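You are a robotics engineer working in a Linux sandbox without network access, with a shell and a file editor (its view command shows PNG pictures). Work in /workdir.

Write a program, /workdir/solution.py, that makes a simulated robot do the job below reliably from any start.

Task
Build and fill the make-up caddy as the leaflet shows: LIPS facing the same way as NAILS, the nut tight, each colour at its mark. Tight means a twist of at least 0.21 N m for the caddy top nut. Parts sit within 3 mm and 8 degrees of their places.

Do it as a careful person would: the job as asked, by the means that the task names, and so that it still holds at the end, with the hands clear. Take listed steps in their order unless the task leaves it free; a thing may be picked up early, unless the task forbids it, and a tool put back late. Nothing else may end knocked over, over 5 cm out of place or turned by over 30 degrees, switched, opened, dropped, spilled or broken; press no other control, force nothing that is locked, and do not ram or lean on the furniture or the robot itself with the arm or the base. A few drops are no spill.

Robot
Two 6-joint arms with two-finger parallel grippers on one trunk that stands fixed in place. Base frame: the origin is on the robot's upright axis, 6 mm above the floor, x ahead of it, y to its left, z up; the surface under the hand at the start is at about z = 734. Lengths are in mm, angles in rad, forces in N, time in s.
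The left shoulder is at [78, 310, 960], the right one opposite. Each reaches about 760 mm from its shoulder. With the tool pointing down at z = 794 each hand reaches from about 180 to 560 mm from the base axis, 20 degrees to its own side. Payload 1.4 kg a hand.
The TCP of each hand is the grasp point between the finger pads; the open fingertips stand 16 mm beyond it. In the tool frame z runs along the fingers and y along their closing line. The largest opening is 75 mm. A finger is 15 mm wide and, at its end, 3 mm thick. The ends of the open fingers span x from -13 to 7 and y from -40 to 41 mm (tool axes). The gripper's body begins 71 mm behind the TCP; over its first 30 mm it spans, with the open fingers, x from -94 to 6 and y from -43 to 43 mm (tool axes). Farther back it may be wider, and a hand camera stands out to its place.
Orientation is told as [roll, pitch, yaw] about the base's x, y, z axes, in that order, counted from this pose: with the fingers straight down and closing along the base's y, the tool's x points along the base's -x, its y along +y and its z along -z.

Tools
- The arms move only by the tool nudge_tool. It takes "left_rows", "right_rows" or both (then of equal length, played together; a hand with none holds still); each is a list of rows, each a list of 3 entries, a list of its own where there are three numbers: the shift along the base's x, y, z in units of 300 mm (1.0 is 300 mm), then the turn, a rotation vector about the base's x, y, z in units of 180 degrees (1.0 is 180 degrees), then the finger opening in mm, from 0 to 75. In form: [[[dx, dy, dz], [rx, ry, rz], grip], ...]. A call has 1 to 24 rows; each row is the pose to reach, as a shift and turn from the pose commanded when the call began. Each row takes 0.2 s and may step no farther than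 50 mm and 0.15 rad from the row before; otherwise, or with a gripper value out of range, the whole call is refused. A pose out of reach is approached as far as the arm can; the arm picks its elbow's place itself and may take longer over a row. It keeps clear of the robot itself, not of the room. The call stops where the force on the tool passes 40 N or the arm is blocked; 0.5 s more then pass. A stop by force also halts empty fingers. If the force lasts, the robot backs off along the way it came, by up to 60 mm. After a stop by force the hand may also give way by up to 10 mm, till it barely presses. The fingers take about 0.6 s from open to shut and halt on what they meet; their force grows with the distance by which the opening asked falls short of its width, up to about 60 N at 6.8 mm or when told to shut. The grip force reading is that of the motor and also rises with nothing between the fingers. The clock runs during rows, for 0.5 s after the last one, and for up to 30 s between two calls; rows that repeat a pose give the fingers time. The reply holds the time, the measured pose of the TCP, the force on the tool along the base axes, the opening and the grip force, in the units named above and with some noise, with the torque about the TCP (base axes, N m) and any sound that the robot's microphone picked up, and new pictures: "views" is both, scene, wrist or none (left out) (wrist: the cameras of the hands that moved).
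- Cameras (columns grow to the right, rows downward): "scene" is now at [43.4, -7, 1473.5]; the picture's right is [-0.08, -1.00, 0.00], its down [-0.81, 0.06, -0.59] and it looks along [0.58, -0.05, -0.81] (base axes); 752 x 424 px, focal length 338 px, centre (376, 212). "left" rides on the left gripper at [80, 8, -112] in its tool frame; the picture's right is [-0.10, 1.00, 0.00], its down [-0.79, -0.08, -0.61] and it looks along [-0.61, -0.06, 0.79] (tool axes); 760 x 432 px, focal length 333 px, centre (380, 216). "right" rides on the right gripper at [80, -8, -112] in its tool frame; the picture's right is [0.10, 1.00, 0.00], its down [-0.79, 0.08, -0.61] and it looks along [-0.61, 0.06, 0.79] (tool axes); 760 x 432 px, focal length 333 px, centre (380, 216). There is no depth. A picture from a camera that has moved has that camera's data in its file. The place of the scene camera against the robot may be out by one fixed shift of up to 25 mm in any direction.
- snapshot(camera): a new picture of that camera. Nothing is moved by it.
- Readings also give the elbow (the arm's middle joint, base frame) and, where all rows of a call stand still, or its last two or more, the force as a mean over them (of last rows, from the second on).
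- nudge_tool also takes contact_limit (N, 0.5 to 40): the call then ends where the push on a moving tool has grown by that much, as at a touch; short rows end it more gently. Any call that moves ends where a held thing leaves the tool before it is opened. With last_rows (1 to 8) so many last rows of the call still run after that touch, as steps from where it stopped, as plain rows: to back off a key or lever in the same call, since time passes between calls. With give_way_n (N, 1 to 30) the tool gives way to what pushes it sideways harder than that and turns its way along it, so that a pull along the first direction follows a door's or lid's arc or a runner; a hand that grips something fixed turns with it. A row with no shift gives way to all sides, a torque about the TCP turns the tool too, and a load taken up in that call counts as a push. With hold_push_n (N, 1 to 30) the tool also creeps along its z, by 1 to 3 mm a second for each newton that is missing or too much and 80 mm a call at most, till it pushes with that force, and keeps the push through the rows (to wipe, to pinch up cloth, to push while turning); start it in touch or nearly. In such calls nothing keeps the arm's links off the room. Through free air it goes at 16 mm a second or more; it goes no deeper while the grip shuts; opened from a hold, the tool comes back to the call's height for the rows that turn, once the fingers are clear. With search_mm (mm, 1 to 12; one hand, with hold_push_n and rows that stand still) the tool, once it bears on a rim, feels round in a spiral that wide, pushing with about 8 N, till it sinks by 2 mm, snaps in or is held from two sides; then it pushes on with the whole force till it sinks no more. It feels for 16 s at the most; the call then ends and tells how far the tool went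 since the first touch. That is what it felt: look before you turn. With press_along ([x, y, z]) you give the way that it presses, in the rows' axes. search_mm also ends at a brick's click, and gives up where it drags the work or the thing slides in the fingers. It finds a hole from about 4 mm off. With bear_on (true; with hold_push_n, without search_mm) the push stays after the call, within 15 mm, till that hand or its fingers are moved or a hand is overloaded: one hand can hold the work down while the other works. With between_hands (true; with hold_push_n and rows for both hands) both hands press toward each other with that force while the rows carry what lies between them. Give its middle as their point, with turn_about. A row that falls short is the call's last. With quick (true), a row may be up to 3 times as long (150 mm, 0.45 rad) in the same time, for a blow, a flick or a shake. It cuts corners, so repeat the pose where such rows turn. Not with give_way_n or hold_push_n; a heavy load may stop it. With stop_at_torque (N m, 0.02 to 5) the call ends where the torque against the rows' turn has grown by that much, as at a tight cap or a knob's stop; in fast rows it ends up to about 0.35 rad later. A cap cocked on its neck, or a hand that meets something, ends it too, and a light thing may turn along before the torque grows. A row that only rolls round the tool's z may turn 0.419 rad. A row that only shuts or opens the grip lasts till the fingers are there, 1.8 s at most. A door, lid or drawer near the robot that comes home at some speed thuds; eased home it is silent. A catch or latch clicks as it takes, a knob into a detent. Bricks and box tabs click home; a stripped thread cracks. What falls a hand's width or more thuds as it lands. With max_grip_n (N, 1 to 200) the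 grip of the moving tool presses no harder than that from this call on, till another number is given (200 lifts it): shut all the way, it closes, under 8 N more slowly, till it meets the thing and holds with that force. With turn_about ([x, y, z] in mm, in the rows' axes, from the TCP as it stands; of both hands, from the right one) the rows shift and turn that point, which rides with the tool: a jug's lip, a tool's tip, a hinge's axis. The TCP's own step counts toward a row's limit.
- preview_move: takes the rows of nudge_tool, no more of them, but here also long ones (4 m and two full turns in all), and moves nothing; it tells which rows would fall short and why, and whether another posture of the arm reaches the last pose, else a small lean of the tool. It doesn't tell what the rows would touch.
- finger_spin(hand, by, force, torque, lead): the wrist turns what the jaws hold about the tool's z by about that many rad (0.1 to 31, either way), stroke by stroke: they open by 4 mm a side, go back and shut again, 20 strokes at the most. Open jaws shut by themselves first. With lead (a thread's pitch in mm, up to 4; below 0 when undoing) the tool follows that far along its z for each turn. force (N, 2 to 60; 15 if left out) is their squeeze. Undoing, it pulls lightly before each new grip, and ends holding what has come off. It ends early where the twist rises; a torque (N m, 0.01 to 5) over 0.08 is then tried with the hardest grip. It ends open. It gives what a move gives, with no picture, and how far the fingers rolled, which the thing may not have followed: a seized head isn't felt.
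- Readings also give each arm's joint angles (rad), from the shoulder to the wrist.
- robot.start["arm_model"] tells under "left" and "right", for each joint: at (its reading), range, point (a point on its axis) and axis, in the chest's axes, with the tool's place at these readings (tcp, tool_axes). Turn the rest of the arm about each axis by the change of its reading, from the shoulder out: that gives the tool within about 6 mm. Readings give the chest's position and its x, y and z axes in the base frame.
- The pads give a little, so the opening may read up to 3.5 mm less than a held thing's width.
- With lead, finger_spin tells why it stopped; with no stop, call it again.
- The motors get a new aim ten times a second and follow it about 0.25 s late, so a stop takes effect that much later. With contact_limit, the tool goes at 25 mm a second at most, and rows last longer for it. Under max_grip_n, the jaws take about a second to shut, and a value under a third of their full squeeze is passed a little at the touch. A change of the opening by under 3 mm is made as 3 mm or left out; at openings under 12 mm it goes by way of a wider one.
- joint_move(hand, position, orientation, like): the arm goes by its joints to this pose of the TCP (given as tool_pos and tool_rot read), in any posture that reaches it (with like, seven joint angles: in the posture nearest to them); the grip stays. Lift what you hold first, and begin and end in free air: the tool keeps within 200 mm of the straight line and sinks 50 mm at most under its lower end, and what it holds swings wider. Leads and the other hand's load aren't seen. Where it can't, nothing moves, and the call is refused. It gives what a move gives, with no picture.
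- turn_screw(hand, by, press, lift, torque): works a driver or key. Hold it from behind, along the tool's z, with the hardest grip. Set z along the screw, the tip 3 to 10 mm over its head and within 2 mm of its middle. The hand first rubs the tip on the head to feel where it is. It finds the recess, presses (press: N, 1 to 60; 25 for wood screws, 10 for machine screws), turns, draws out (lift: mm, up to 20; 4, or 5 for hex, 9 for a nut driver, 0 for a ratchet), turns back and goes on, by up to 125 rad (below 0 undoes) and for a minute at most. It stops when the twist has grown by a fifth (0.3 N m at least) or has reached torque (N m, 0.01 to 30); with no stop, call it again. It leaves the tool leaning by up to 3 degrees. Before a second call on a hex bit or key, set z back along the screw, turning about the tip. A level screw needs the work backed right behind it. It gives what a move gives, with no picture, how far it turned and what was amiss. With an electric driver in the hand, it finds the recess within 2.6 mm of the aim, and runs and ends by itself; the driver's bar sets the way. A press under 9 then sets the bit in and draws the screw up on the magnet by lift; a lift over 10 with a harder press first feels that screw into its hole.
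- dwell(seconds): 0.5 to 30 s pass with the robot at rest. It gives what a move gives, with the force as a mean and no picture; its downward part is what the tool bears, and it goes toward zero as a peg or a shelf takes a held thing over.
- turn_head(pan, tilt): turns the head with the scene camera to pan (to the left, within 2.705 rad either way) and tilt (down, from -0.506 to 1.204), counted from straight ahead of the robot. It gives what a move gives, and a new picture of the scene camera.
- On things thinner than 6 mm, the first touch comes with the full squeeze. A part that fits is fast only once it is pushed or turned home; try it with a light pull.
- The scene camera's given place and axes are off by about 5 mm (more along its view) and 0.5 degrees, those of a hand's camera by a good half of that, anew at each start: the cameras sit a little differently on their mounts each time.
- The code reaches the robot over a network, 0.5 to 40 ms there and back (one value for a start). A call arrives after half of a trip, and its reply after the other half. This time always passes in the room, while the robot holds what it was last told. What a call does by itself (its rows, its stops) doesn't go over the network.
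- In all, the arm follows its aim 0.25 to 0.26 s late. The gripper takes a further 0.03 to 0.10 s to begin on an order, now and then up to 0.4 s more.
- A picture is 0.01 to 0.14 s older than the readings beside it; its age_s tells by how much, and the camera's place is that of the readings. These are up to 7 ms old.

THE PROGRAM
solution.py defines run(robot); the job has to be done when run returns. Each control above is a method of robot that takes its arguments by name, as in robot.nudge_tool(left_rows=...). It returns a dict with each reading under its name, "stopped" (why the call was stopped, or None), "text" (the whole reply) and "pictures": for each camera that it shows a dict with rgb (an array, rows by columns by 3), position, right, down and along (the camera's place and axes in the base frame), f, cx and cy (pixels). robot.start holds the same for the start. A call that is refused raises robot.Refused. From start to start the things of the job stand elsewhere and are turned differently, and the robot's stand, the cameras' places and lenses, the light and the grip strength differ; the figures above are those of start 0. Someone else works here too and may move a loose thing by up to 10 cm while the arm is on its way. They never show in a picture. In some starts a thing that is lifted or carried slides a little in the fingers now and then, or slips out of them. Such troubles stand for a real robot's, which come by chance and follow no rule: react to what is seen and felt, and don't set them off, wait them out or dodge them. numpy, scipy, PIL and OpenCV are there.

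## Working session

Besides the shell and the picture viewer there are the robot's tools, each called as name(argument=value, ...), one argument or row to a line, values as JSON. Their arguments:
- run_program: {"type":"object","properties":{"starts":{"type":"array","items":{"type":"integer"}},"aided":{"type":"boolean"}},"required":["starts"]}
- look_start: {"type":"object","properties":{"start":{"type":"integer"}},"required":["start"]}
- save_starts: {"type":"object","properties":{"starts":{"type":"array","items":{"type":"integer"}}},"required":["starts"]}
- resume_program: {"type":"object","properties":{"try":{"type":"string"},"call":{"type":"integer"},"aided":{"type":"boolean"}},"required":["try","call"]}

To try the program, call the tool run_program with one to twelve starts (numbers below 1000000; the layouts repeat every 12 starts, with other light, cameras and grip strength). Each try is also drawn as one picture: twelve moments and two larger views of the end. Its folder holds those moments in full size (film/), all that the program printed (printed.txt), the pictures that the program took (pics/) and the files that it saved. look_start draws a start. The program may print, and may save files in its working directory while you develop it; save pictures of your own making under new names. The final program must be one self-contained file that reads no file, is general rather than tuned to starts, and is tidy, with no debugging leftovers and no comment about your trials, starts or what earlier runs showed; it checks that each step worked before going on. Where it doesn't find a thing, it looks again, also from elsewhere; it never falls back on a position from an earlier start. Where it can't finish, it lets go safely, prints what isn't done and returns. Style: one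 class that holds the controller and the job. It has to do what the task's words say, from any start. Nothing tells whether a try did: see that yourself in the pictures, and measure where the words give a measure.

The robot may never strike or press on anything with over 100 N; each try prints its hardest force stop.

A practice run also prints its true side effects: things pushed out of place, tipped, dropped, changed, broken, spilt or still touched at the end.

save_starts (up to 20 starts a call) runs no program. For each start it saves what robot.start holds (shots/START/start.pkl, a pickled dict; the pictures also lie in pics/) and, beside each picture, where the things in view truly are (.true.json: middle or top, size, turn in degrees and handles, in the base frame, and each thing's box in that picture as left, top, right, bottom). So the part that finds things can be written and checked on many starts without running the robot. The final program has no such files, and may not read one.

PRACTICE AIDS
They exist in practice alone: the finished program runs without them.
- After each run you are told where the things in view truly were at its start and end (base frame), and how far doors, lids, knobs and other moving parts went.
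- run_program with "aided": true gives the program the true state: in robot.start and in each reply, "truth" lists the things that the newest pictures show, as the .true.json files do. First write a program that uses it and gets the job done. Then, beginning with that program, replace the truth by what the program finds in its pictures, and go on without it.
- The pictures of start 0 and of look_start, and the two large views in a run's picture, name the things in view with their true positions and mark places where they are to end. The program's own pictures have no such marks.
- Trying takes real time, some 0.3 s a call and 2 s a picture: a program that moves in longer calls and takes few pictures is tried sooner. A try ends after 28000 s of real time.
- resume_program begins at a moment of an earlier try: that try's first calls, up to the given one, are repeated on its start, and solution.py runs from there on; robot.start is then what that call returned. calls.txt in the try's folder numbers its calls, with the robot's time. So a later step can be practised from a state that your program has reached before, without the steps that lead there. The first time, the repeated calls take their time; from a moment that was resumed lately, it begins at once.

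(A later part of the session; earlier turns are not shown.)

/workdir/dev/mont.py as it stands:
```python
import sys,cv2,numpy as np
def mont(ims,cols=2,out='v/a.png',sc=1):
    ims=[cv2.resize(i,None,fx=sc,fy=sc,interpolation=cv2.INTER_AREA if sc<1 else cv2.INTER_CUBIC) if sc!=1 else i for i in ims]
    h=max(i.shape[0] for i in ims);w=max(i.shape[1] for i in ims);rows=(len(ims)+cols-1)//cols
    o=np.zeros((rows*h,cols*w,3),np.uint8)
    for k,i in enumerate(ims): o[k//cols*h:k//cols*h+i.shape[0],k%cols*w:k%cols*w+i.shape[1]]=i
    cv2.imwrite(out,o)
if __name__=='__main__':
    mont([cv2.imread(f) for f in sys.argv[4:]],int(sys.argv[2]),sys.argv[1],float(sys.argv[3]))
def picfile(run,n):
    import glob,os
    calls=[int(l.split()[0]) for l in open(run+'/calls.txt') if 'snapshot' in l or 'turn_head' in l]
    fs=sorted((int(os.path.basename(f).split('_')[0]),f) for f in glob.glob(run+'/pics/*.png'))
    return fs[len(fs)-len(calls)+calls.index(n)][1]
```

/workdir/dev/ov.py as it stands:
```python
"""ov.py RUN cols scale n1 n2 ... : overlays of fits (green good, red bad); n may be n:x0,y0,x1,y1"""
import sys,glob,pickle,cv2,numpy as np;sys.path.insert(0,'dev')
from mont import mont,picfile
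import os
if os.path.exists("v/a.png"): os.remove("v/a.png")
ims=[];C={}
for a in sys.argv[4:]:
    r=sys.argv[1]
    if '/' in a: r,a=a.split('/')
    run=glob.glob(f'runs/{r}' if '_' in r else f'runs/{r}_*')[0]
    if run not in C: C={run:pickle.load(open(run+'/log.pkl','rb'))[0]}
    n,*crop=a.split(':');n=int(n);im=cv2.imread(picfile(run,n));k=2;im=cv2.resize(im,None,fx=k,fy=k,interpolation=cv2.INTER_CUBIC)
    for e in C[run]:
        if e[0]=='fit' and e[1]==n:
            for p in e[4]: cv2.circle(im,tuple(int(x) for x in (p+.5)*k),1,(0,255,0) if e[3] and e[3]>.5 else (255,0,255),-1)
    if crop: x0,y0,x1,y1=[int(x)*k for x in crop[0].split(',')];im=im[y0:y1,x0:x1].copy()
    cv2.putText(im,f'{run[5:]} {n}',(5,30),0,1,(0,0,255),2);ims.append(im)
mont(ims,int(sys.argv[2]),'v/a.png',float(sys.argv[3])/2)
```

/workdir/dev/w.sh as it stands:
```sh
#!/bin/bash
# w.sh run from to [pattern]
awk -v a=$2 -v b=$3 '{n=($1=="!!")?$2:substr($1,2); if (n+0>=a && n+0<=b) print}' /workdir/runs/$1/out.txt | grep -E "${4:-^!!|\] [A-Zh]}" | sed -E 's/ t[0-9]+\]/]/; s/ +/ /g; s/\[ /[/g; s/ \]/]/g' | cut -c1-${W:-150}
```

```bash
cd /workdir; python3 dev/ov.py 032_start98 2 1 105 165 195 218; W=200 dev/w.sh 032_start98 190 240 'glide|shake|l divider' | cut -c1-110; echo; for f in runs/02[2-8]_start*/out.txt; do grep -E 'TAKE|WORK|TOOK' $f | awk -v f=${f:5:11} '/TAKE divider/{t=$0;a=1;w=0} /WORK/&&a{w=1} /TOOK/{if(a&&w){sub(/.*TAKE divider/,"",t);print f,t,$4};a=0}' | sed -E 's/ +/ /g'; done
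```

```text
[190] . l divider q0.92 e0.98 p0.99 sh1.00 s3.7 d3.3 r2.8 
[191] glide [-2.3 -0.1 -3.2] [0.3 0.6 -0.1]
[192] shake [-0. -1.6 -1.5] [0.1 0. 0.1] [-1.8 -2.4 -0.2 4.1 0. -4.5]
[193] . l divider q0.96 e0.96 p0.99 sh1.00 s1.2 d1.5 r0.6 
[194] glide [0.2 -0. 1.3] [-0.1 -0.1 -0.2]
[195] . l divider q0.97 e0.97 p0.99 sh0.89 s1.3 d1.2 r0.4 
[202] glide [-2.8 -2.1 -3.5] [-0.2 0.4 -0.5]
[203] glide [-2.9 2.2 -4.6] [0.1 0.9 0.2]
[206] . l divider q0.23 e0.27 p0.63 sh0.79 s3.2 d11.8 r1.2 BAD
[206] . l divider q0.18 e0.27 p0.95 sh0.80 s4.7 d30.4 r7.6 BAD
[206] . l divider q1.00 e1.00 p0.99 sh0.79 s0.1 d2.4 r1.6 
[209] . l divider q0.98 e0.98 p0.99 sh1.00 s1.3 d1.4 r0.9 
[212] . l divider q0.94 e0.98 p0.99 sh0.90 s2.8 d1.4 r1.6 
[213] glide [-5. -3. -6.6] [0.2 1. -0.1]
[214] shake [-3.4 -2. -2.7] [0.1 0.6 -0.1] [-2.7 0.7 -14.4 4.8 0.4 -3.3]
[215] shake [2.2 0.7 1.6] [-0.1 -0.7 -0.1] [0.1 2.5 -6.8 6.9 0.4 1.7]
[216] . l divider q0.97 e0.98 p0.99 sh1.00 s0.8 d1.1 r0.2 
[217] glide [-0.3 0.5 2.2] [-0.1 0.1 0.3]
[218] . l divider q0.98 e0.99 p0.99 sh0.89 s0.9 d1.3 r0.1 
[225] glide [0.7 -1.8 -0.1] [-0.1 0. -0.1]
[226] glide [-1.3 0.2 -1.4] [-0. 0.1 0.1]
[229] . l divider q0.87 e0.93 p0.96 sh0.91 s4.0 d18.5 r0.5 
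[232] . l divider q0.97 e0.98 p0.99 sh0.88 s1.8 d0.7 r0.3 
[233] glide [-0.7 1.2 -5.1] [0. 0.3 0.2]
[234] shake [-0. -1.2 -0.6] [0.2 -0.2 -0.1] [-1.9 1.6 -3.4 5.8 -2.7 -2.5]
[235] . l divider q0.97 e0.97 p0.99 sh0.88 s1.4 d0.3 r0.3 
[236] glide [1.1 -0.1 2.5] [0. -0.1 0.1]
[237] . l divider q0.98 e0.98 p0.99 sh0.88 s1.1 d0.2 r0.2 

022_start60 left [452.7 288.3 746.8] yaw -94.5 tilt 89.8 tilt 46 [-0. 15. 37.9] True
022_start62 right [385.2 196.7 739.7] yaw -79.7 tilt 90.8 tilt 42 [-0. 14.6 38.7] True
022_start62 right [ 359.7 -215.1 742.6] yaw -178.2 tilt 90.0 tilt 54 [ 0. -14.3 38.5] False
022_start62 right [ 364.8 -234.7 741.9] yaw 179.0 tilt 83.0 tilt 46 [ 0. -15. 37.9] False
022_start62 right [ 403.7 -233.5 740.7] yaw 178.7 tilt 90.1 tilt 46 [ 0. -15. 37.9] True
022_start63 left [284.7 264.2 750.8] yaw -94.7 tilt 90.2 tilt 102 [-0. 15.5 23.3] True
022_start63 left [277.8 167.8 751.6] yaw 149.8 tilt 90.0 tilt 54 [-0. 14.3 38.5] True
022_start64 left [414.7 235.2 771.1] yaw -87.6 tilt 107.4 tilt 46 [-0. 16.5 37.9] True
022_start64 left [294.7 239.7 747.8] yaw 21.4 tilt 89.1 tilt 54 [ 0. -14.3 38.5] True
022_start64 right [329.9 235.8 747.6] yaw -158.6 tilt 90.1 tilt 46 [ 0. -15. 37.9] True
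022_start65 left [497.8 335. 770.4] yaw -56.3 tilt 97.7 tilt 90 [-0. 16.5 26.5] True
022_start65 left [321.2 229.4 753.1] yaw 169.6 tilt 90.4 tilt 58 [-0. 17.7 37.6] True
022_start65 left [327.8 269.2 752.3] yaw 22.9 tilt 90.2 tilt 62 [-0. 16.5 36.7] True
022_start65 left [320.8 232.9 754.9] yaw 168.8 tilt 91.7 tilt 58 [-0. 17.7 37.6] True
022_start66 left [446.6 214.4 753.1] yaw 71.7 tilt 47.9 tilt 46 [-0. 13.3 40. ] False
022_start66 left [446.6 214.4 753.1] yaw 71.7 tilt 47.9 tilt 46 [-0. 13.3 40. ] False
022_start66 left [446.6 214.4 753.1] yaw 71.7 tilt 47.9 tilt 46 [-0. 13.3 40. ] False
022_start67 left [336.7 192.4 749.8] yaw 3.4 tilt 79.9 tilt 66 [-0. 15.2 35.8] True
022_start67 left [289.3 189.4 743.5] yaw 170.2 tilt 87.9 tilt 54 [-0. 15.8 38.5] False
022_start67 left [260.1 197.1 742.7] yaw 166.4 tilt 90.2 tilt 54 [-0. 14.3 38.5] True
022_start70 left [503.2 189.8 754.1] yaw -91.4 tilt 91.5 tilt 38 [-0. 15.6 39.5] True
022_start70 left [330.6 175.4 738.5] yaw 1.6 tilt 91.4 tilt 54 [ 0. -14.3 38.5] True
022_start70 left [329.5 170.6 738.2] yaw 177.8 tilt 90.7 tilt 54 [-0. 14.3 38.5] TrueTraceback (most recent call last):
  File "/workdir/dev/ov.py", line 12, in <module>
    n,*crop=a.split(':');n=int(n);im=cv2.imread(picfile(run,n));k=2;im=cv2.resize(im,None,fx=k,fy=k,interpolation=cv2.INTER_CUBIC)
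                                                ~~~~~~~^^^^^^^
  File "/workdir/dev/mont.py", line 14, in picfile
    return fs[len(fs)-len(calls)+calls.index(n)][1]
                                 ~~~~~~~~~~~^^^
ValueError: 165 is not in list
```

```bash
cd /workdir; wc dev/src/*.py; ls
```

```text
   219   1235   8554 dev/src/p1.py
   285   2262  15673 dev/src/p2.py
   303   2040  16721 dev/src/p3.py
   603   3795  33752 dev/src/p4.py
   196   1362  11865 dev/src/p5.py
   209   1304  11248 dev/src/p6.py
   101    638   5616 dev/src/p7.py
    83    497   4721 dev/src/p8.py
   233   1328  12128 dev/src/p9.py
    94    814   6762 dev/src/wrap.py
  2326  15275 127040 total
__pycache__
dev
pics
runs
shots
solution.py
start0
v
```

```bash
cd /workdir; cat dev/src/p6.py dev/src/p7.py
```

```text
    # ------------------------------------------------------------ fine moves

    def commands_for(self, arm, poses):
        commands = [None if pose is None else self.solve(arm, pose, -0.04) for pose in poses]
        if any(q is None for q in commands):
            raise RuntimeError("a place is out of reach")
        return [np.clip(q, *JOINT_RANGE) for q in commands]

    def push(self, arm, point, force, twist=0.0):
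        """What must be added to the command for the tool to bear on a point with a force and a twist about z."""
        wrench = adjoint(arm.shoulder.pose).T @ np.r_[force, np.cross(point, force) + 1000 * twist * UP]
        return wrench @ arm_jacobian(arm.side, self.true_joints(arm)) / 1000 / JOINT_STIFFNESS

    def glide(self, arm, poses, step=6.0):
        """Moves slowly through poses, leading each joint by its friction."""
        path = [arm.q + arm.droop]
        for q in self.commands_for(arm, poses):
            path += self.ramp(arm, path[-1], q, step)
        lead = JOINT_FRICTION * np.tanh((path[-1] - path[0]) / 0.005)
        commands = self.ramp(arm, arm.command, path[1] + lead, 20) + [q + lead for q in path[2:] + path[-1:] * 2]
        return self.play(arm, commands + path[-1:])

    def shake(self, arm, command, strength=2.2, rows=16):
        """Comes to rest on a command with a fading shake, which frees the joints of their friction."""
        swings = [strength * (1 - i / rows) * (-1) ** (i // 2) for i in range(rows + 1)]
        commands = [command + swing * TREMBLE for swing in swings]
        return self.play(arm, self.ramp(arm, arm.command, commands[0], 25) + commands[1:])

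    def settle(self, arm, pose, tolerance, tries=2):
        """Brings the tool to a nearby pose as exactly as the readings tell."""
        for _ in range(tries):
            miss = to_twist(inverse(pose) @ self.pose(arm.tool))
            if norm(miss * [1, 1, 0.6, 60, 60, 60]) < tolerance:
                return
            self.shake(arm, *self.commands_for(arm, [pose]))
            arm.droop = np.clip(0.3 * arm.droop + 0.7 * (arm.command - arm.q), -0.05, 0.05)

    def work(self, arm, point, stages, twist=0.0):
        """Goes through stages (tool pose, force on point, rows), trembling to keep the joints free."""
        path = [arm.command]
        for pose, force, rows in stages:
            goal = self.commands_for(arm, [pose])[0] + self.push(arm, point, force, twist)
            goal = np.clip(goal, JOINT_RANGE[0] + 0.012, JOINT_RANGE[1] - 0.012)
            path += list(np.linspace(path[-1], goal, 1 + max(rows, len(self.ramp(arm, path[-1], goal, 20))))[1:])
        return self.play(arm, [q + (-1) ** (i // 2) * TREMBLE for i, q in enumerate(path[1:-1])] + path[-1:])

    def column(self, arm, pose, heights):
        """Poses straight over a pose, leaned where the reach requires it."""
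        return [self.leaned(arm, shift(z=height) @ pose, margin=0.03) for height in heights]

    def rise(self, arm, height):
        return self.glide(arm, self.column(arm, self.pose(arm.tool), np.linspace(0, height, 6)[1:]), 9)

    def relax(self, arm):
        """Commands the arm to where it is, so that it bears on nothing."""
        self.restate(arm)
        self.play(arm, self.ramp(arm, arm.command, arm.q, 8))

    # ------------------------------------------------------------ taking and letting go

    def top_of(self, thing):
        return apply(self.pose(thing), thing.shape.coarse.points)[:, Z].max()

    def headroom(self, arm, pose, thing):
        """How far the tool must rise from a pose for the fingers to be over a thing."""
        return self.top_of(thing) + 14 - apply(pose, hand_balls(arm.side, 40)[:48, :3])[:, Z].min()

    def nearest_arm(self, point):
        return min(self.arms, key=lambda arm: norm(point - arm.shoulder.pose[:3, 3]))

    def has_moved(self, thing, before, limit):
        points = thing.shape.coarse.points if thing is not self.nut else thing.shape.centre[None]
        return not thing.found or norm(apply(self.pose(thing), points) - apply(before, points), axis=1).max() > limit

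    def take(self, arm, thing, grasp):
        """Goes over a thing, looks again, lowers the hand and grips. Tells whether it is held."""
        thing.misses.append((arm, grasp.pose))
        self.engage(arm)
        self.grip(arm, grasp.opening)
        before, (pose, _) = self.pose(thing), self.grasp_pose(arm, thing, self.pose(thing) @ grasp.pose, 0.08)
        height = self.headroom(arm, pose, thing)
        if not self.travel(arm, *self.column(arm, pose, [height + 10])):
            return False
        descent = np.linspace(height, 12 * is_snug(grasp), 6)[1:]
        for heights, tolerance, tries in (([height], 2.0, 2), (descent, 2.5, 4)):
            self.look(arm)
            pose, _ = self.grasp_pose(arm, thing, self.pose(thing) @ grasp.pose, 0.0)
            if pose is None or self.has_moved(thing, before, 10):
                return False
            poses = self.column(arm, pose, heights)
            self.glide(arm, poses)
            self.settle(arm, poses[-1], tolerance, tries)
        self.look(arm)
        if self.has_moved(thing, before, 12):
            self.rise(arm, height)
            return False
        if is_snug(grasp):
            self.straddle(arm, self.pose(thing) @ grasp.pose)
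        self.clasp(arm, thing, grasp)
        if not self.holds(arm):
            self.release(arm, self.table, before, grasp.opening, 5)
            return False
        thing.misses.pop()
        return True

    def straddle(self, arm, pose):
        """Lowers the fingers round a flat thing that all but fills them: first one, which nudges its edge."""
        tip, outward = apply(pose, np.array([0, 37.5, 15])), pose[:3, Y]
        rolled = turn_about(tip, 0.14 * np.cross(UP, outward)) @ pose
        self.work(arm, tip, [(shift(*3 * outward + 8 * UP) @ rolled, 0 * UP, 8),
                             (shift(*3 * outward) @ rolled, -1.2 * UP, 10),
                             (shift(*-2.5 * outward) @ rolled, -0.6 * UP - 0.5 * outward, 12)])
        self.work(arm, pose[:3, 3], [(shift(*-2.5 * outward) @ pose, -1.5 * UP - 0.5 * outward, 14)])

    def clasp(self, arm, thing, grasp):
        """Shuts the fingers on a thing, which centres it between them."""
        arm.held, arm.grasp = thing, grasp
        self.rehang(thing, arm.tool)
        self.grip(arm, 0)
        thing.pose = shift(y=-(thing.pose @ grasp.pose)[Y, 3]) @ thing.pose
        self.loosen(thing, spread([0.7, 0.5, 0.7, 0.02, 0.015, 0.02], grasp.pose))

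    @staticmethod
    def holds(arm):
        return abs(arm.gap - arm.grasp.width + 1) < 3.2

    def release(self, arm, holder, pose, opening, doubt):
        """Lets go of the held thing, which is then near pose on holder, and lifts the hand clear."""
        thing = arm.held
        self.relax(arm)
        self.unclasp(arm, holder, pose, opening, doubt)
        if is_snug(arm.grasp):
            self.glide(arm, [self.pose(arm.tool) @ shift(z=-16)], 3)
        arm.droop = np.zeros(6)
        self.rise(arm, self.headroom(arm, self.pose(arm.tool), thing))

    def unclasp(self, arm, holder, pose, opening, doubt):
        thing, arm.held = arm.held, None
        self.grip(arm, opening)
        rise, lean = (0.5, 0.003) if holder is self.table else (2.0, 0.02)
        self.put(thing, holder, pose, spread([doubt, doubt, rise, lean, lean, 0.02 + 2 * doubt / thing.shape.size]))
        thing.area = pose[:3, 3], 170

    # ------------------------------------------------------------ the base

    def drag_route(self, place):
        """Places along which the base can slide to place past the trays, or None."""
        pose = self.pose(self.base)
        boxes = self.obstacles(without=self.riders(self.base))
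        rim = shape_balls(self.base.shape)[self.base.shape.coarse.points[:, Z] < 3] + [0, 0, 10, 0]
        start, routes = pose[:2, 3], []
        for via in np.vstack([(start + place) / 2] + [ring(radius, *start, corners=24) for radius in (50, 100, 150)]):
            legs = (start, via), (via, place)
            route = np.vstack([np.linspace(a, b, 2 + int(norm(b - a) / 22))[1:] for a, b in legs])
            room = np.array([box_distance(boxes, shift(*point - start) @ pose, rim, 28) for point in route])
            if min(room) > min(5.0, box_distance(boxes, pose, rim) - 1):
                routes.append((norm(via - start) + norm(place - via) + 0.3 * np.sum((28 - room) ** 2), route))
        return min(routes, key=lambda route: route[0])[1] if routes else None

    def slide_base(self, poses):
        """Slides the base by its post through poses, bearing part of its weight. Tells whether it got hold of it."""
        riders = self.riders(self.base)
        way = self.plan(self.picks(self.base), poses[-1:], self.obstacles(without=riders))
        if way.cost == math.inf or not self.take(way.arm, self.base, way.grasp):
            return False
        arm, pull = way.arm, np.zeros(3)
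        hold = inverse(poses[0]) @ self.pose(arm.tool)
        for goal in poses[1:] + poses[-1:] * 2:
            aim = self.leaned(arm, goal @ hold, margin=0.0, most=3)
            force = np.r_[pull[:2], 2.1 + 0.4 * len(riders)]
            if aim is None or not self.work(arm, goal[:3, 3], [(aim, force, 5)], pull[2]):
                break
            now = self.pose(arm.tool) @ inverse(hold)
            pull += np.r_[0.2 * (goal[:2, 3] - now[:2, 3]), 5 * wrap(yaw_of(goal) - yaw_of(now))]
            pull = np.clip(pull, [-10, -10, -1], [10, 10, 1])
        post = self.pose(arm.tool) @ inverse(hold) @ shift(z=hold[Z, 3])
        self.release(arm, self.table, self.on_table(post), 45, 5)
        self.point_at(arm, self.place_of(self.base), 190)
        self.look(arm)
        return True

    def turn_base(self, angle):
        parts = np.linspace(0, angle, 2 + int(abs(angle) / 0.25))
        return self.tier.parent is not self.base and self.slide_base([self.pose(self.base) @ turn(Z, a) for a in parts])

    def bring_base(self):
        """Slides the base within reach of both hands and turns it to suit the work. Tells whether it moved."""
        before = self.pose(self.base)
        for _ in range(8 if self.tier.parent is not self.base else 0):
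            self.locate(self.base)
            pose = self.pose(self.base)
            route = self.work_route()
            if route is not None:
                self.slide_base([pose] + [shift(*point - pose[:2, 3]) @ pose for point in route])
                continue
            angle = self.best_turn([step for step in self.steps if not step.done])
            if abs(angle) < 5 * DEG:
                break
            self.turn_base(angle / math.ceil(abs(angle) / (100 * DEG)))
        return self.has_moved(self.base, before, 10)

    def locate(self, thing):
        """Makes sure that a thing's place is known, if need be by a search with either hand."""
        if not (thing.found if thing is self.base else self.is_certain(thing)):
            arm = self.nearest_arm(thing.area[0])
            if not self.search(arm, [thing]) and not self.search(self.other(arm), [thing]):
                thing.duds = []
                raise RuntimeError(f"the {thing.name} was not found again")


    # ------------------------------------------------------------ putting parts in

    def offset(self, step):
        """The twist from the nearest of a step's seats to its part."""
        pose = self.relative(step.holder, step.thing)
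        return min((to_twist(inverse(seat) @ pose) for seat in step.seats), key=lambda twist: norm(twist[3:]))

    def is_near(self, step, aside, above):
        offset = self.offset(step)
        return norm(offset[:2]) < aside and -4 < offset[Z] < above and norm(offset[3:5]) < 7 * DEG

    def entry(self, step, seat, *where):
        """The tool's pose that has the held part in an entry pose."""
        return self.pose(step.holder) @ seat @ entry_pose(step.thing.kind, *where) @ inverse(step.thing.pose)

    def watch(self, arm, both=False):
        """Looks at the held part and at the base."""
        if not self.holds(arm):
            raise RuntimeError("it slipped out of the fingers")
        self.loosen(arm.held, spread([0.2, 0.1, 0.2, 0.004, 0.008, 0.004], arm.grasp.pose))
        self.loosen(self.base, spread([0.3, 0.3, 0, 0, 0, 0.003]))
        for each in [arm, self.other(arm)][:1 + both]:
            self.look(each)

    def lift(self, arm):
        """Lifts the held thing clear, making up for how far the arm sags under it."""
        goal = self.place_of(arm.tool)[Z] + (42 if arm.held is self.tier else 30)
        for _ in range(3):
            self.rise(arm, goal - self.place_of(arm.tool)[Z])
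            if self.place_of(arm.tool)[Z] > goal - 7:
                break
            arm.droop = np.clip(arm.command - arm.q, -0.05, 0.05)
        self.watch(arm)

    def approach(self, arm, pose):
        """Stops high over a tool pose for a look. A divider is turned so that the other hand sees its face."""
        eye, boxes, flat = inverse(self.pose(self.other(arm).camera)), self.obstacles(arm), arm.held in self.dividers
        height = max(map(self.top_of, self.riders(self.base))) + 12 - (pose @ arm.held.pose)[Z, 3]
        for yaw in (0, 30, -30, 50, -50, 75, -75) if height > 15 else ():
            high = self.leaned(arm, shift(z=height) @ turn_about(pose[:3, 3], yaw * DEG * UP) @ pose)
            if (high is not None and not (flat and edge_on(arm.held, eye @ high @ arm.held.pose, 0.45))
                    and box_distance(boxes, high, self.load_balls(arm)) > 5):
                self.travel(arm, high)
                self.watch(arm, both=flat)
                return

    def hover(self, arm, step, seat, signs, tolerance):
        """Brings the held part just over the mouth of its seat. Tells whether it got there."""
        self.locate(self.base)
        self.engage(arm)
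        depth, before = ENTRIES[step.thing.kind][0], self.pose(self.base)
        self.approach(arm, self.entry(step, seat, signs, depth + 32))
        if self.has_moved(self.base, before, 12):
            return False
        arrived = self.travel(arm, self.leaned(arm, self.entry(step, seat, signs, depth + 32, 0, 1), margin=0.03))
        self.watch(arm, both=True)
        if not arrived or self.has_moved(self.base, before, 12):
            return False
        self.glide(arm, [self.entry(step, seat, signs, depth + 6, 1, 1)])
        for _ in range(3):
            self.settle(arm, self.entry(step, seat, signs, depth + 5, 1, 1), tolerance)
            self.watch(arm, both=step.thing is self.tier)
            aim = self.entry(step, seat, signs, depth + 5, 1, 1) @ step.thing.pose
            if norm(self.place_of(step.thing)[:2] - aim[:2, 3]) < tolerance:
                break
        return self.base.found

    def press_home(self, arm, step, seat, force):
        """Presses the held part down into its seat, rocking it all round."""
        pose, point = self.entry(step, seat, (0, 0), 0), self.place_of(step.thing)
        stages = [(pose, np.r_[way, -force], 4) for way in ring(1.5, corners=4)]
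        self.work(arm, point, stages + [(pose, -force * UP, 4), (pose, -2 * UP, 4)])

    def insert(self, arm, step, seat):
        """Leads a corner of the held part into its seat, rights it, presses it home and lets go if it sits."""
        depth, corner, _, _, nudge = ENTRIES[step.thing.kind]
        for attempt in range(6):
            corners = self.corners(arm, step.thing.kind, self.pose(step.holder) @ seat, inverse(step.thing.pose),
                                   arm.gap, self.obstacles())
            signs = np.array(corners[attempt % len(corners)][1])
            if not self.hover(arm, step, seat, signs, 1.5):
                continue
            axes = self.pose(step.holder) @ seat
            aside = axes[:3, :2] @ (signs * nudge)
            stages = [((depth - 3, 1, 1), -1.2 * UP, 10), ((depth - 4, 0, 1), aside - 1.5 * UP, 14),
                      ((depth - 6, 0, 0), aside - 2 * UP, 14), ((0, 0, 0), -3 * UP, 10)]
            self.work(arm, apply(axes, np.r_[signs * corner, depth]),
                      [(self.entry(step, seat, signs, *place), force, rows) for place, force, rows in stages])
            for force, aside, above in ((6, 2.5, 2.2), (14, 3.5, 5.5)):
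                if self.is_near(step, 5, depth - 3):
                    self.press_home(arm, step, seat, force)
                self.watch(arm)
                if self.is_near(step, aside, above):
                    self.release(arm, step.holder, self.pose(step.holder) @ seat, arm.grasp.width + 10, 0.4)
                    return True
                if not self.is_near(step, 4, depth - 3):
                    break
            self.relax(arm)
            self.rise(arm, depth + 15 - self.offset(step)[Z])
        return False
```

```bash
cd /workdir; cat dev/src/p9.py
```

```text
    # ------------------------------------------------------------ setbacks

    def free_spots(self, thing, stances):
        """Poses for a thing on bare table, the handiest first."""
        radius, boxes, table = thing.shape.size / 2, self.obstacles(without=[thing]), self.pose(self.table)
        disc = np.c_[level(np.vstack([ring(radius - 5), ring(radius / 2)]), 12), np.zeros(32)]
        left, right = (self.place_of(tray)[Y] for tray in self.trays)

        def cost(spot):
            crowded = norm(spot[:3, 3] - self.place_of(self.base)) < 155 + radius
            return (min(abs(norm(spot[:2, 3] - arm.shoulder.pose[:2, 3]) - 380) for arm in self.arms)
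                    + 0.3 * norm(spot[:3, 3] - self.place_of(thing)) + 100 * crowded
                    - 8 * box_distance(boxes, shift(z=18) @ spot, disc))

        spots = [table @ shift(x, y) for x, y in product(range(270, 601, 30), np.arange(right, left, 30))]
        spots = sorted((spot for spot in spots if box_distance(boxes, spot, disc) > 11), key=cost)
        rests = [shift(*-apply(stance, thing.shape.centre)[:2]) @ resting(thing.shape, stance) for stance in stances]
        return [spot @ turn(Z, yaw * DEG) @ rest
                for spot, yaw, rest in product(spots[:6] + spots[6::1 + len(spots) // 16], range(0, 360, 20), rests)]

    def landing(self, thing, spot, hold):
        """The tool's pose for letting go at a spot. The nut may tip the last bit, to keep the hand off the table."""
        pose = spot @ hold
        if thing is self.nut and tilt_of(pose @ DOWN) > 30 * DEG:
            righting = 13 * DEG * unit(np.cross(UP, pose[:3, Z]))
            pose = shift(z=2) @ turn_about(apply(spot, thing.shape.centre), righting) @ pose
        tips = apply(pose, level(rectangle(11, min(thing.shape.size, 80), 1.5), 16))
        return shift(z=max(0.0, self.place_of(self.table)[Z] + 2 - tips[:, Z].min())) @ pose

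    def landings(self, arm, thing, hold, width, spots):
        """The spots where a thing can be let go from a hold, as (cost, number), the best first."""
        boxes, poses = self.obstacles(without=[thing]), [self.landing(thing, spot, hold) for spot in spots]
        costs = [(self.effort(arm, pose, boxes, min(width + 12, 75)) + 2 * k / len(spots), k)
                 for k, pose in enumerate(poses)
                 if pose[Z, Z] < -0.35 and self.solve(arm, shift(z=30) @ pose, 0.1) is not None]
        return sorted(entry for entry in costs if entry[0] < math.inf)

    def set_down(self, arm, spots):
        """Puts the held thing down on the handiest of the spots. Tells whether one was in reach."""
        thing = arm.held
        options = self.landings(arm, thing, inverse(thing.pose), arm.gap, spots)
        if not options:
            return False
        spot = spots[options[0][1]]

        def over(height):
            return self.column(arm, self.landing(thing, spot, inverse(thing.pose)), [height])[0]

        self.engage(arm)
        self.travel(arm, over(25))
        self.watch(arm)
        self.glide(arm, [over(6)])
        self.settle(arm, over(6), 1.5)
        self.watch(arm)
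        self.work(arm, spot[:3, 3], [(over(0), -1.8 * UP, 14)])
        self.release(arm, self.table, spot, arm.grasp.width + 12, 2)
        thing.found = False
        return True

    def lose(self, thing):
        """Notes that a thing must be looked for, round the place where it was last held."""
        if thing.parent is not self.table:
            thing.area = self.place_of(thing), 220
        thing.found = thing.known = False
        self.put(thing, self.table, self.pose(thing), spread(np.zeros(6)))

    def free_hands(self):
        for arm in self.arms:
            thing = arm.held
            if thing and not self.holds(arm):
                arm.held = None
                self.lose(thing)
            elif thing:
                attitude = shift(*-thing.pose[:3, 3]) @ thing.pose
                as_held = [pointing((0, 0, 0), 0, tilt * DEG) @ attitude for tilt in (0, 30, 55)]
                if not any(self.set_down(arm, self.free_spots(thing, stances))
                           for stances in ([IDENTITY], lying(thing.kind), as_held)):
                    raise RuntimeError("there is no place to set it down")

    def helps(self, step, spot, at_once):
        """Whether a part at a spot could be righted further or, if it stands, be taken (to its seat at once)."""
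        picks = self.picks(step.thing, spot)
        if has_fallen(spot):
            return sum(tilt_of(grasp.pose @ DOWN) < tilt_of(spot) - 35 * DEG for _, _, grasp in picks) > 3
        if at_once:
            return self.way_in(step, picks).cost < 2 * AWKWARD
        return any(cost < 1.5 * AWKWARD for cost, _, _ in picks)

    def way_in(self, step, picks):
        goals = [self.pose(step.holder) @ seat for seat in step.seats]
        return self.plan(picks, goals, self.obstacles(without=[step.thing]), step.thing.kind)

    def restage(self, step, picks):
        """Moves a part to where it can be taken in a better way. Tells whether there is such a place."""
        thing, distinct = step.thing, {}
        for cost, arm, grasp in picks:
            distinct.setdefault((arm.name, grasp.width, *grasp.pose[:3, :3].round(2).flat), (cost, arm, grasp))
        fallen = has_fallen(self.pose(thing))
        for stances in ([IDENTITY], lying(thing.kind), [DOWN] * (thing is self.nut))[:3 if fallen else 1]:
            spots, ways = self.free_spots(thing, stances), {}
            options = ([(cost + more, number, arm, grasp)
                        for more, number in self.landings(arm, thing, grasp.pose, grasp.width, spots)]
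                       for cost, arm, grasp in distinct.values())
            for _, number, arm, grasp in sorted(sum(islice(filter(None, options), 25), []), key=lambda way: way[0]):
                ways.setdefault(number, (arm, grasp))
            for at_once, (number, (arm, grasp)) in product((True, False)[:1 + fallen], islice(ways.items(), 80)):
                if self.helps(step, spots[number], at_once):
                    if self.take(arm, thing, grasp):
                        self.lift(arm)
                        self.set_down(arm, spots[number:number + 1])
                    return True
        return False

    def shove(self, thing):
        """Draws a part that cannot be gripped to where it can. Tells whether there is a way to."""
        pose, boxes, balls = self.pose(thing), self.obstacles(without=[thing]), shape_balls(thing.shape)
        top = np.r_[apply(pose, thing.shape.centre)[:2], self.top_of(thing)]
        tools = [(arm, pointing(top, yaw * DEG, tilt * DEG) @ shift(-2, 0, -16), tilt / 30)
                 for arm, yaw, tilt in product(self.arms, range(0, 360, 20), range(-30, 61, 15))]
        room, best = min(5.0, box_distance(boxes, shift(z=8) @ pose, balls) - 1), Record(gain=len(self.picks(thing)))
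        for way in np.vstack([ring(distance, corners=12) for distance in (35, 80)]):
            moves = [shift(*share * way) for share in np.linspace(0, 1, 5)]
            if min(box_distance(boxes, shift(z=8) @ move @ pose, balls) for move in moves) > room:
                costs = [cost + sum(self.effort(arm, move @ tool, boxes, 0) for move in moves[::2])
                         for arm, tool, cost in tools]
                gain = len(self.picks(thing, moves[-1] @ pose)) if min(costs) < math.inf else 0
                if gain > best.gain:
                    best = Record(gain=gain, start=tools[np.argmin(costs)][:2], move=moves[-1])
        if hasattr(best, "move"):
            self.drag(*best.start, thing, best.move)
        return hasattr(best, "move")

    def drag(self, arm, tool, thing, move):
        """Presses the shut fingertips on a thing and slides it along."""
        tip = apply(tool, 16 * UP)
        self.engage(arm)
        self.grip(arm, 0)
        if self.travel(arm, *self.column(arm, tool, [15])):
            self.glide(arm, [shift(z=4) @ tool])
            self.work(arm, tip, [(tool, -3 * UP, 8), (move @ tool, -3 * UP + 2 * unit(move[:3, 3]), 16)])
            self.relax(arm)
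            self.rise(arm, 30)

    def dislodge(self, thing):
        """Shoves a part that no grip suits, or turns the base under it. It is then looked for afresh."""
        centre = apply(self.pose(thing), thing.shape.centre)
        thing.duds += 3 * [centre]
        moved = self.shove(thing) or self.support(thing, centre[None])[0] == BASE_TOP and self.turn_base(QUARTER)
        self.lose(thing)
        if not moved:
            raise RuntimeError("it cannot be taken where it seems to be")

    # ------------------------------------------------------------ the job

    def sits(self, step):
        """Checks by eye that a part is in its seat; if it is not seen there at all, it counts as fallen."""
        thing, arm, seen = step.thing, next(arm for arm in self.arms if arm.busy), False
        views = [(arm, None, 0), (self.other(arm), None, 0), *product([arm], (0, 100, -100), (0, 60, -60))]
        for eye, aside, yaw in views:
            if aside is None or self.point_at(arm, (self.pose(thing) @ shift(y=aside))[:3, 3], 170, yaw * DEG):
                self.loosen(thing, spread([1, 1, 2, 0.04, 0.04, 0.02]) * (aside is not None))
                self.look(eye)
                self.locate(self.base)
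                thing.pose[Z, 3] = max(thing.pose[Z, 3], step.seats[0][Z, 3])
                seen |= self.in_sight(thing)
                if (self.in_sight(thing) and self.is_near(step, 2.5, 2.8)
                        and not edge_on(thing, thing.fit.pose, 0.15 if aside else 0.3)):
                    return True
        if not seen:
            self.lose(thing)
        return False

    def attempt(self, step, last):
        """Tries a step once, or prepares it. Tells whether the step is done."""
        thing = step.thing
        self.free_hands()
        self.locate(self.base)
        self.locate(thing)
        picks = self.picks(thing)
        way = self.way_in(step, picks)
        awkward = picks and way.cost > picks[0][0] + AWKWARD
        if awkward and not (last or has_fallen(self.pose(thing))) and self.bring_base():
            return False
        if way.cost > 3 * AWKWARD and self.restage(step, picks):
            return False
        if way.cost == math.inf:
            self.dislodge(thing)
            return False
        on_post = thing is self.nut and thing.parent is self.base
        if not self.take(way.arm, thing, way.grasp):
            return False
        if not on_post:
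            self.lift(way.arm)
        if thing is self.nut:
            return (on_post or self.start_nut(way.arm, step)) and self.tighten(way.arm, step) and self.sits(step)
        return self.insert(way.arm, step, step.seats[way.goal]) and self.sits(step)

    def complete(self, step):
        troubles = []
        for count in range(20):
            try:
                step.done = self.attempt(step, count % 4 == 3)
            except RuntimeError as trouble:
                troubles.append(str(trouble))
                if troubles.count(str(trouble)) > 3:
                    raise RuntimeError(f"{step.thing.name}: {trouble}") from None
            if step.done:
                return
        raise RuntimeError(f"the {step.thing.name} could not be put in")

    def run(self):
        try:
            self.survey()
            self.steps = self.list_steps()
            self.bring_base()
            for step in self.steps:
                self.complete(step)
            print("The caddy is built and filled.")
        except (RuntimeError, self.robot.Refused) as trouble:
            missing = ", ".join(step.thing.name for step in self.steps if not step.done)
            print(f"Stopped: {trouble}. Not done: {missing or 'all steps'}.")
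        try:
            self.free_hands()
            for arm in self.arms:
                if arm.busy:
                    self.park(arm)
        except (RuntimeError, self.robot.Refused) as trouble:
            print(f"The hands could not be cleared: {trouble}.")


def run(robot):
    CaddyBuilder(robot).run()
```

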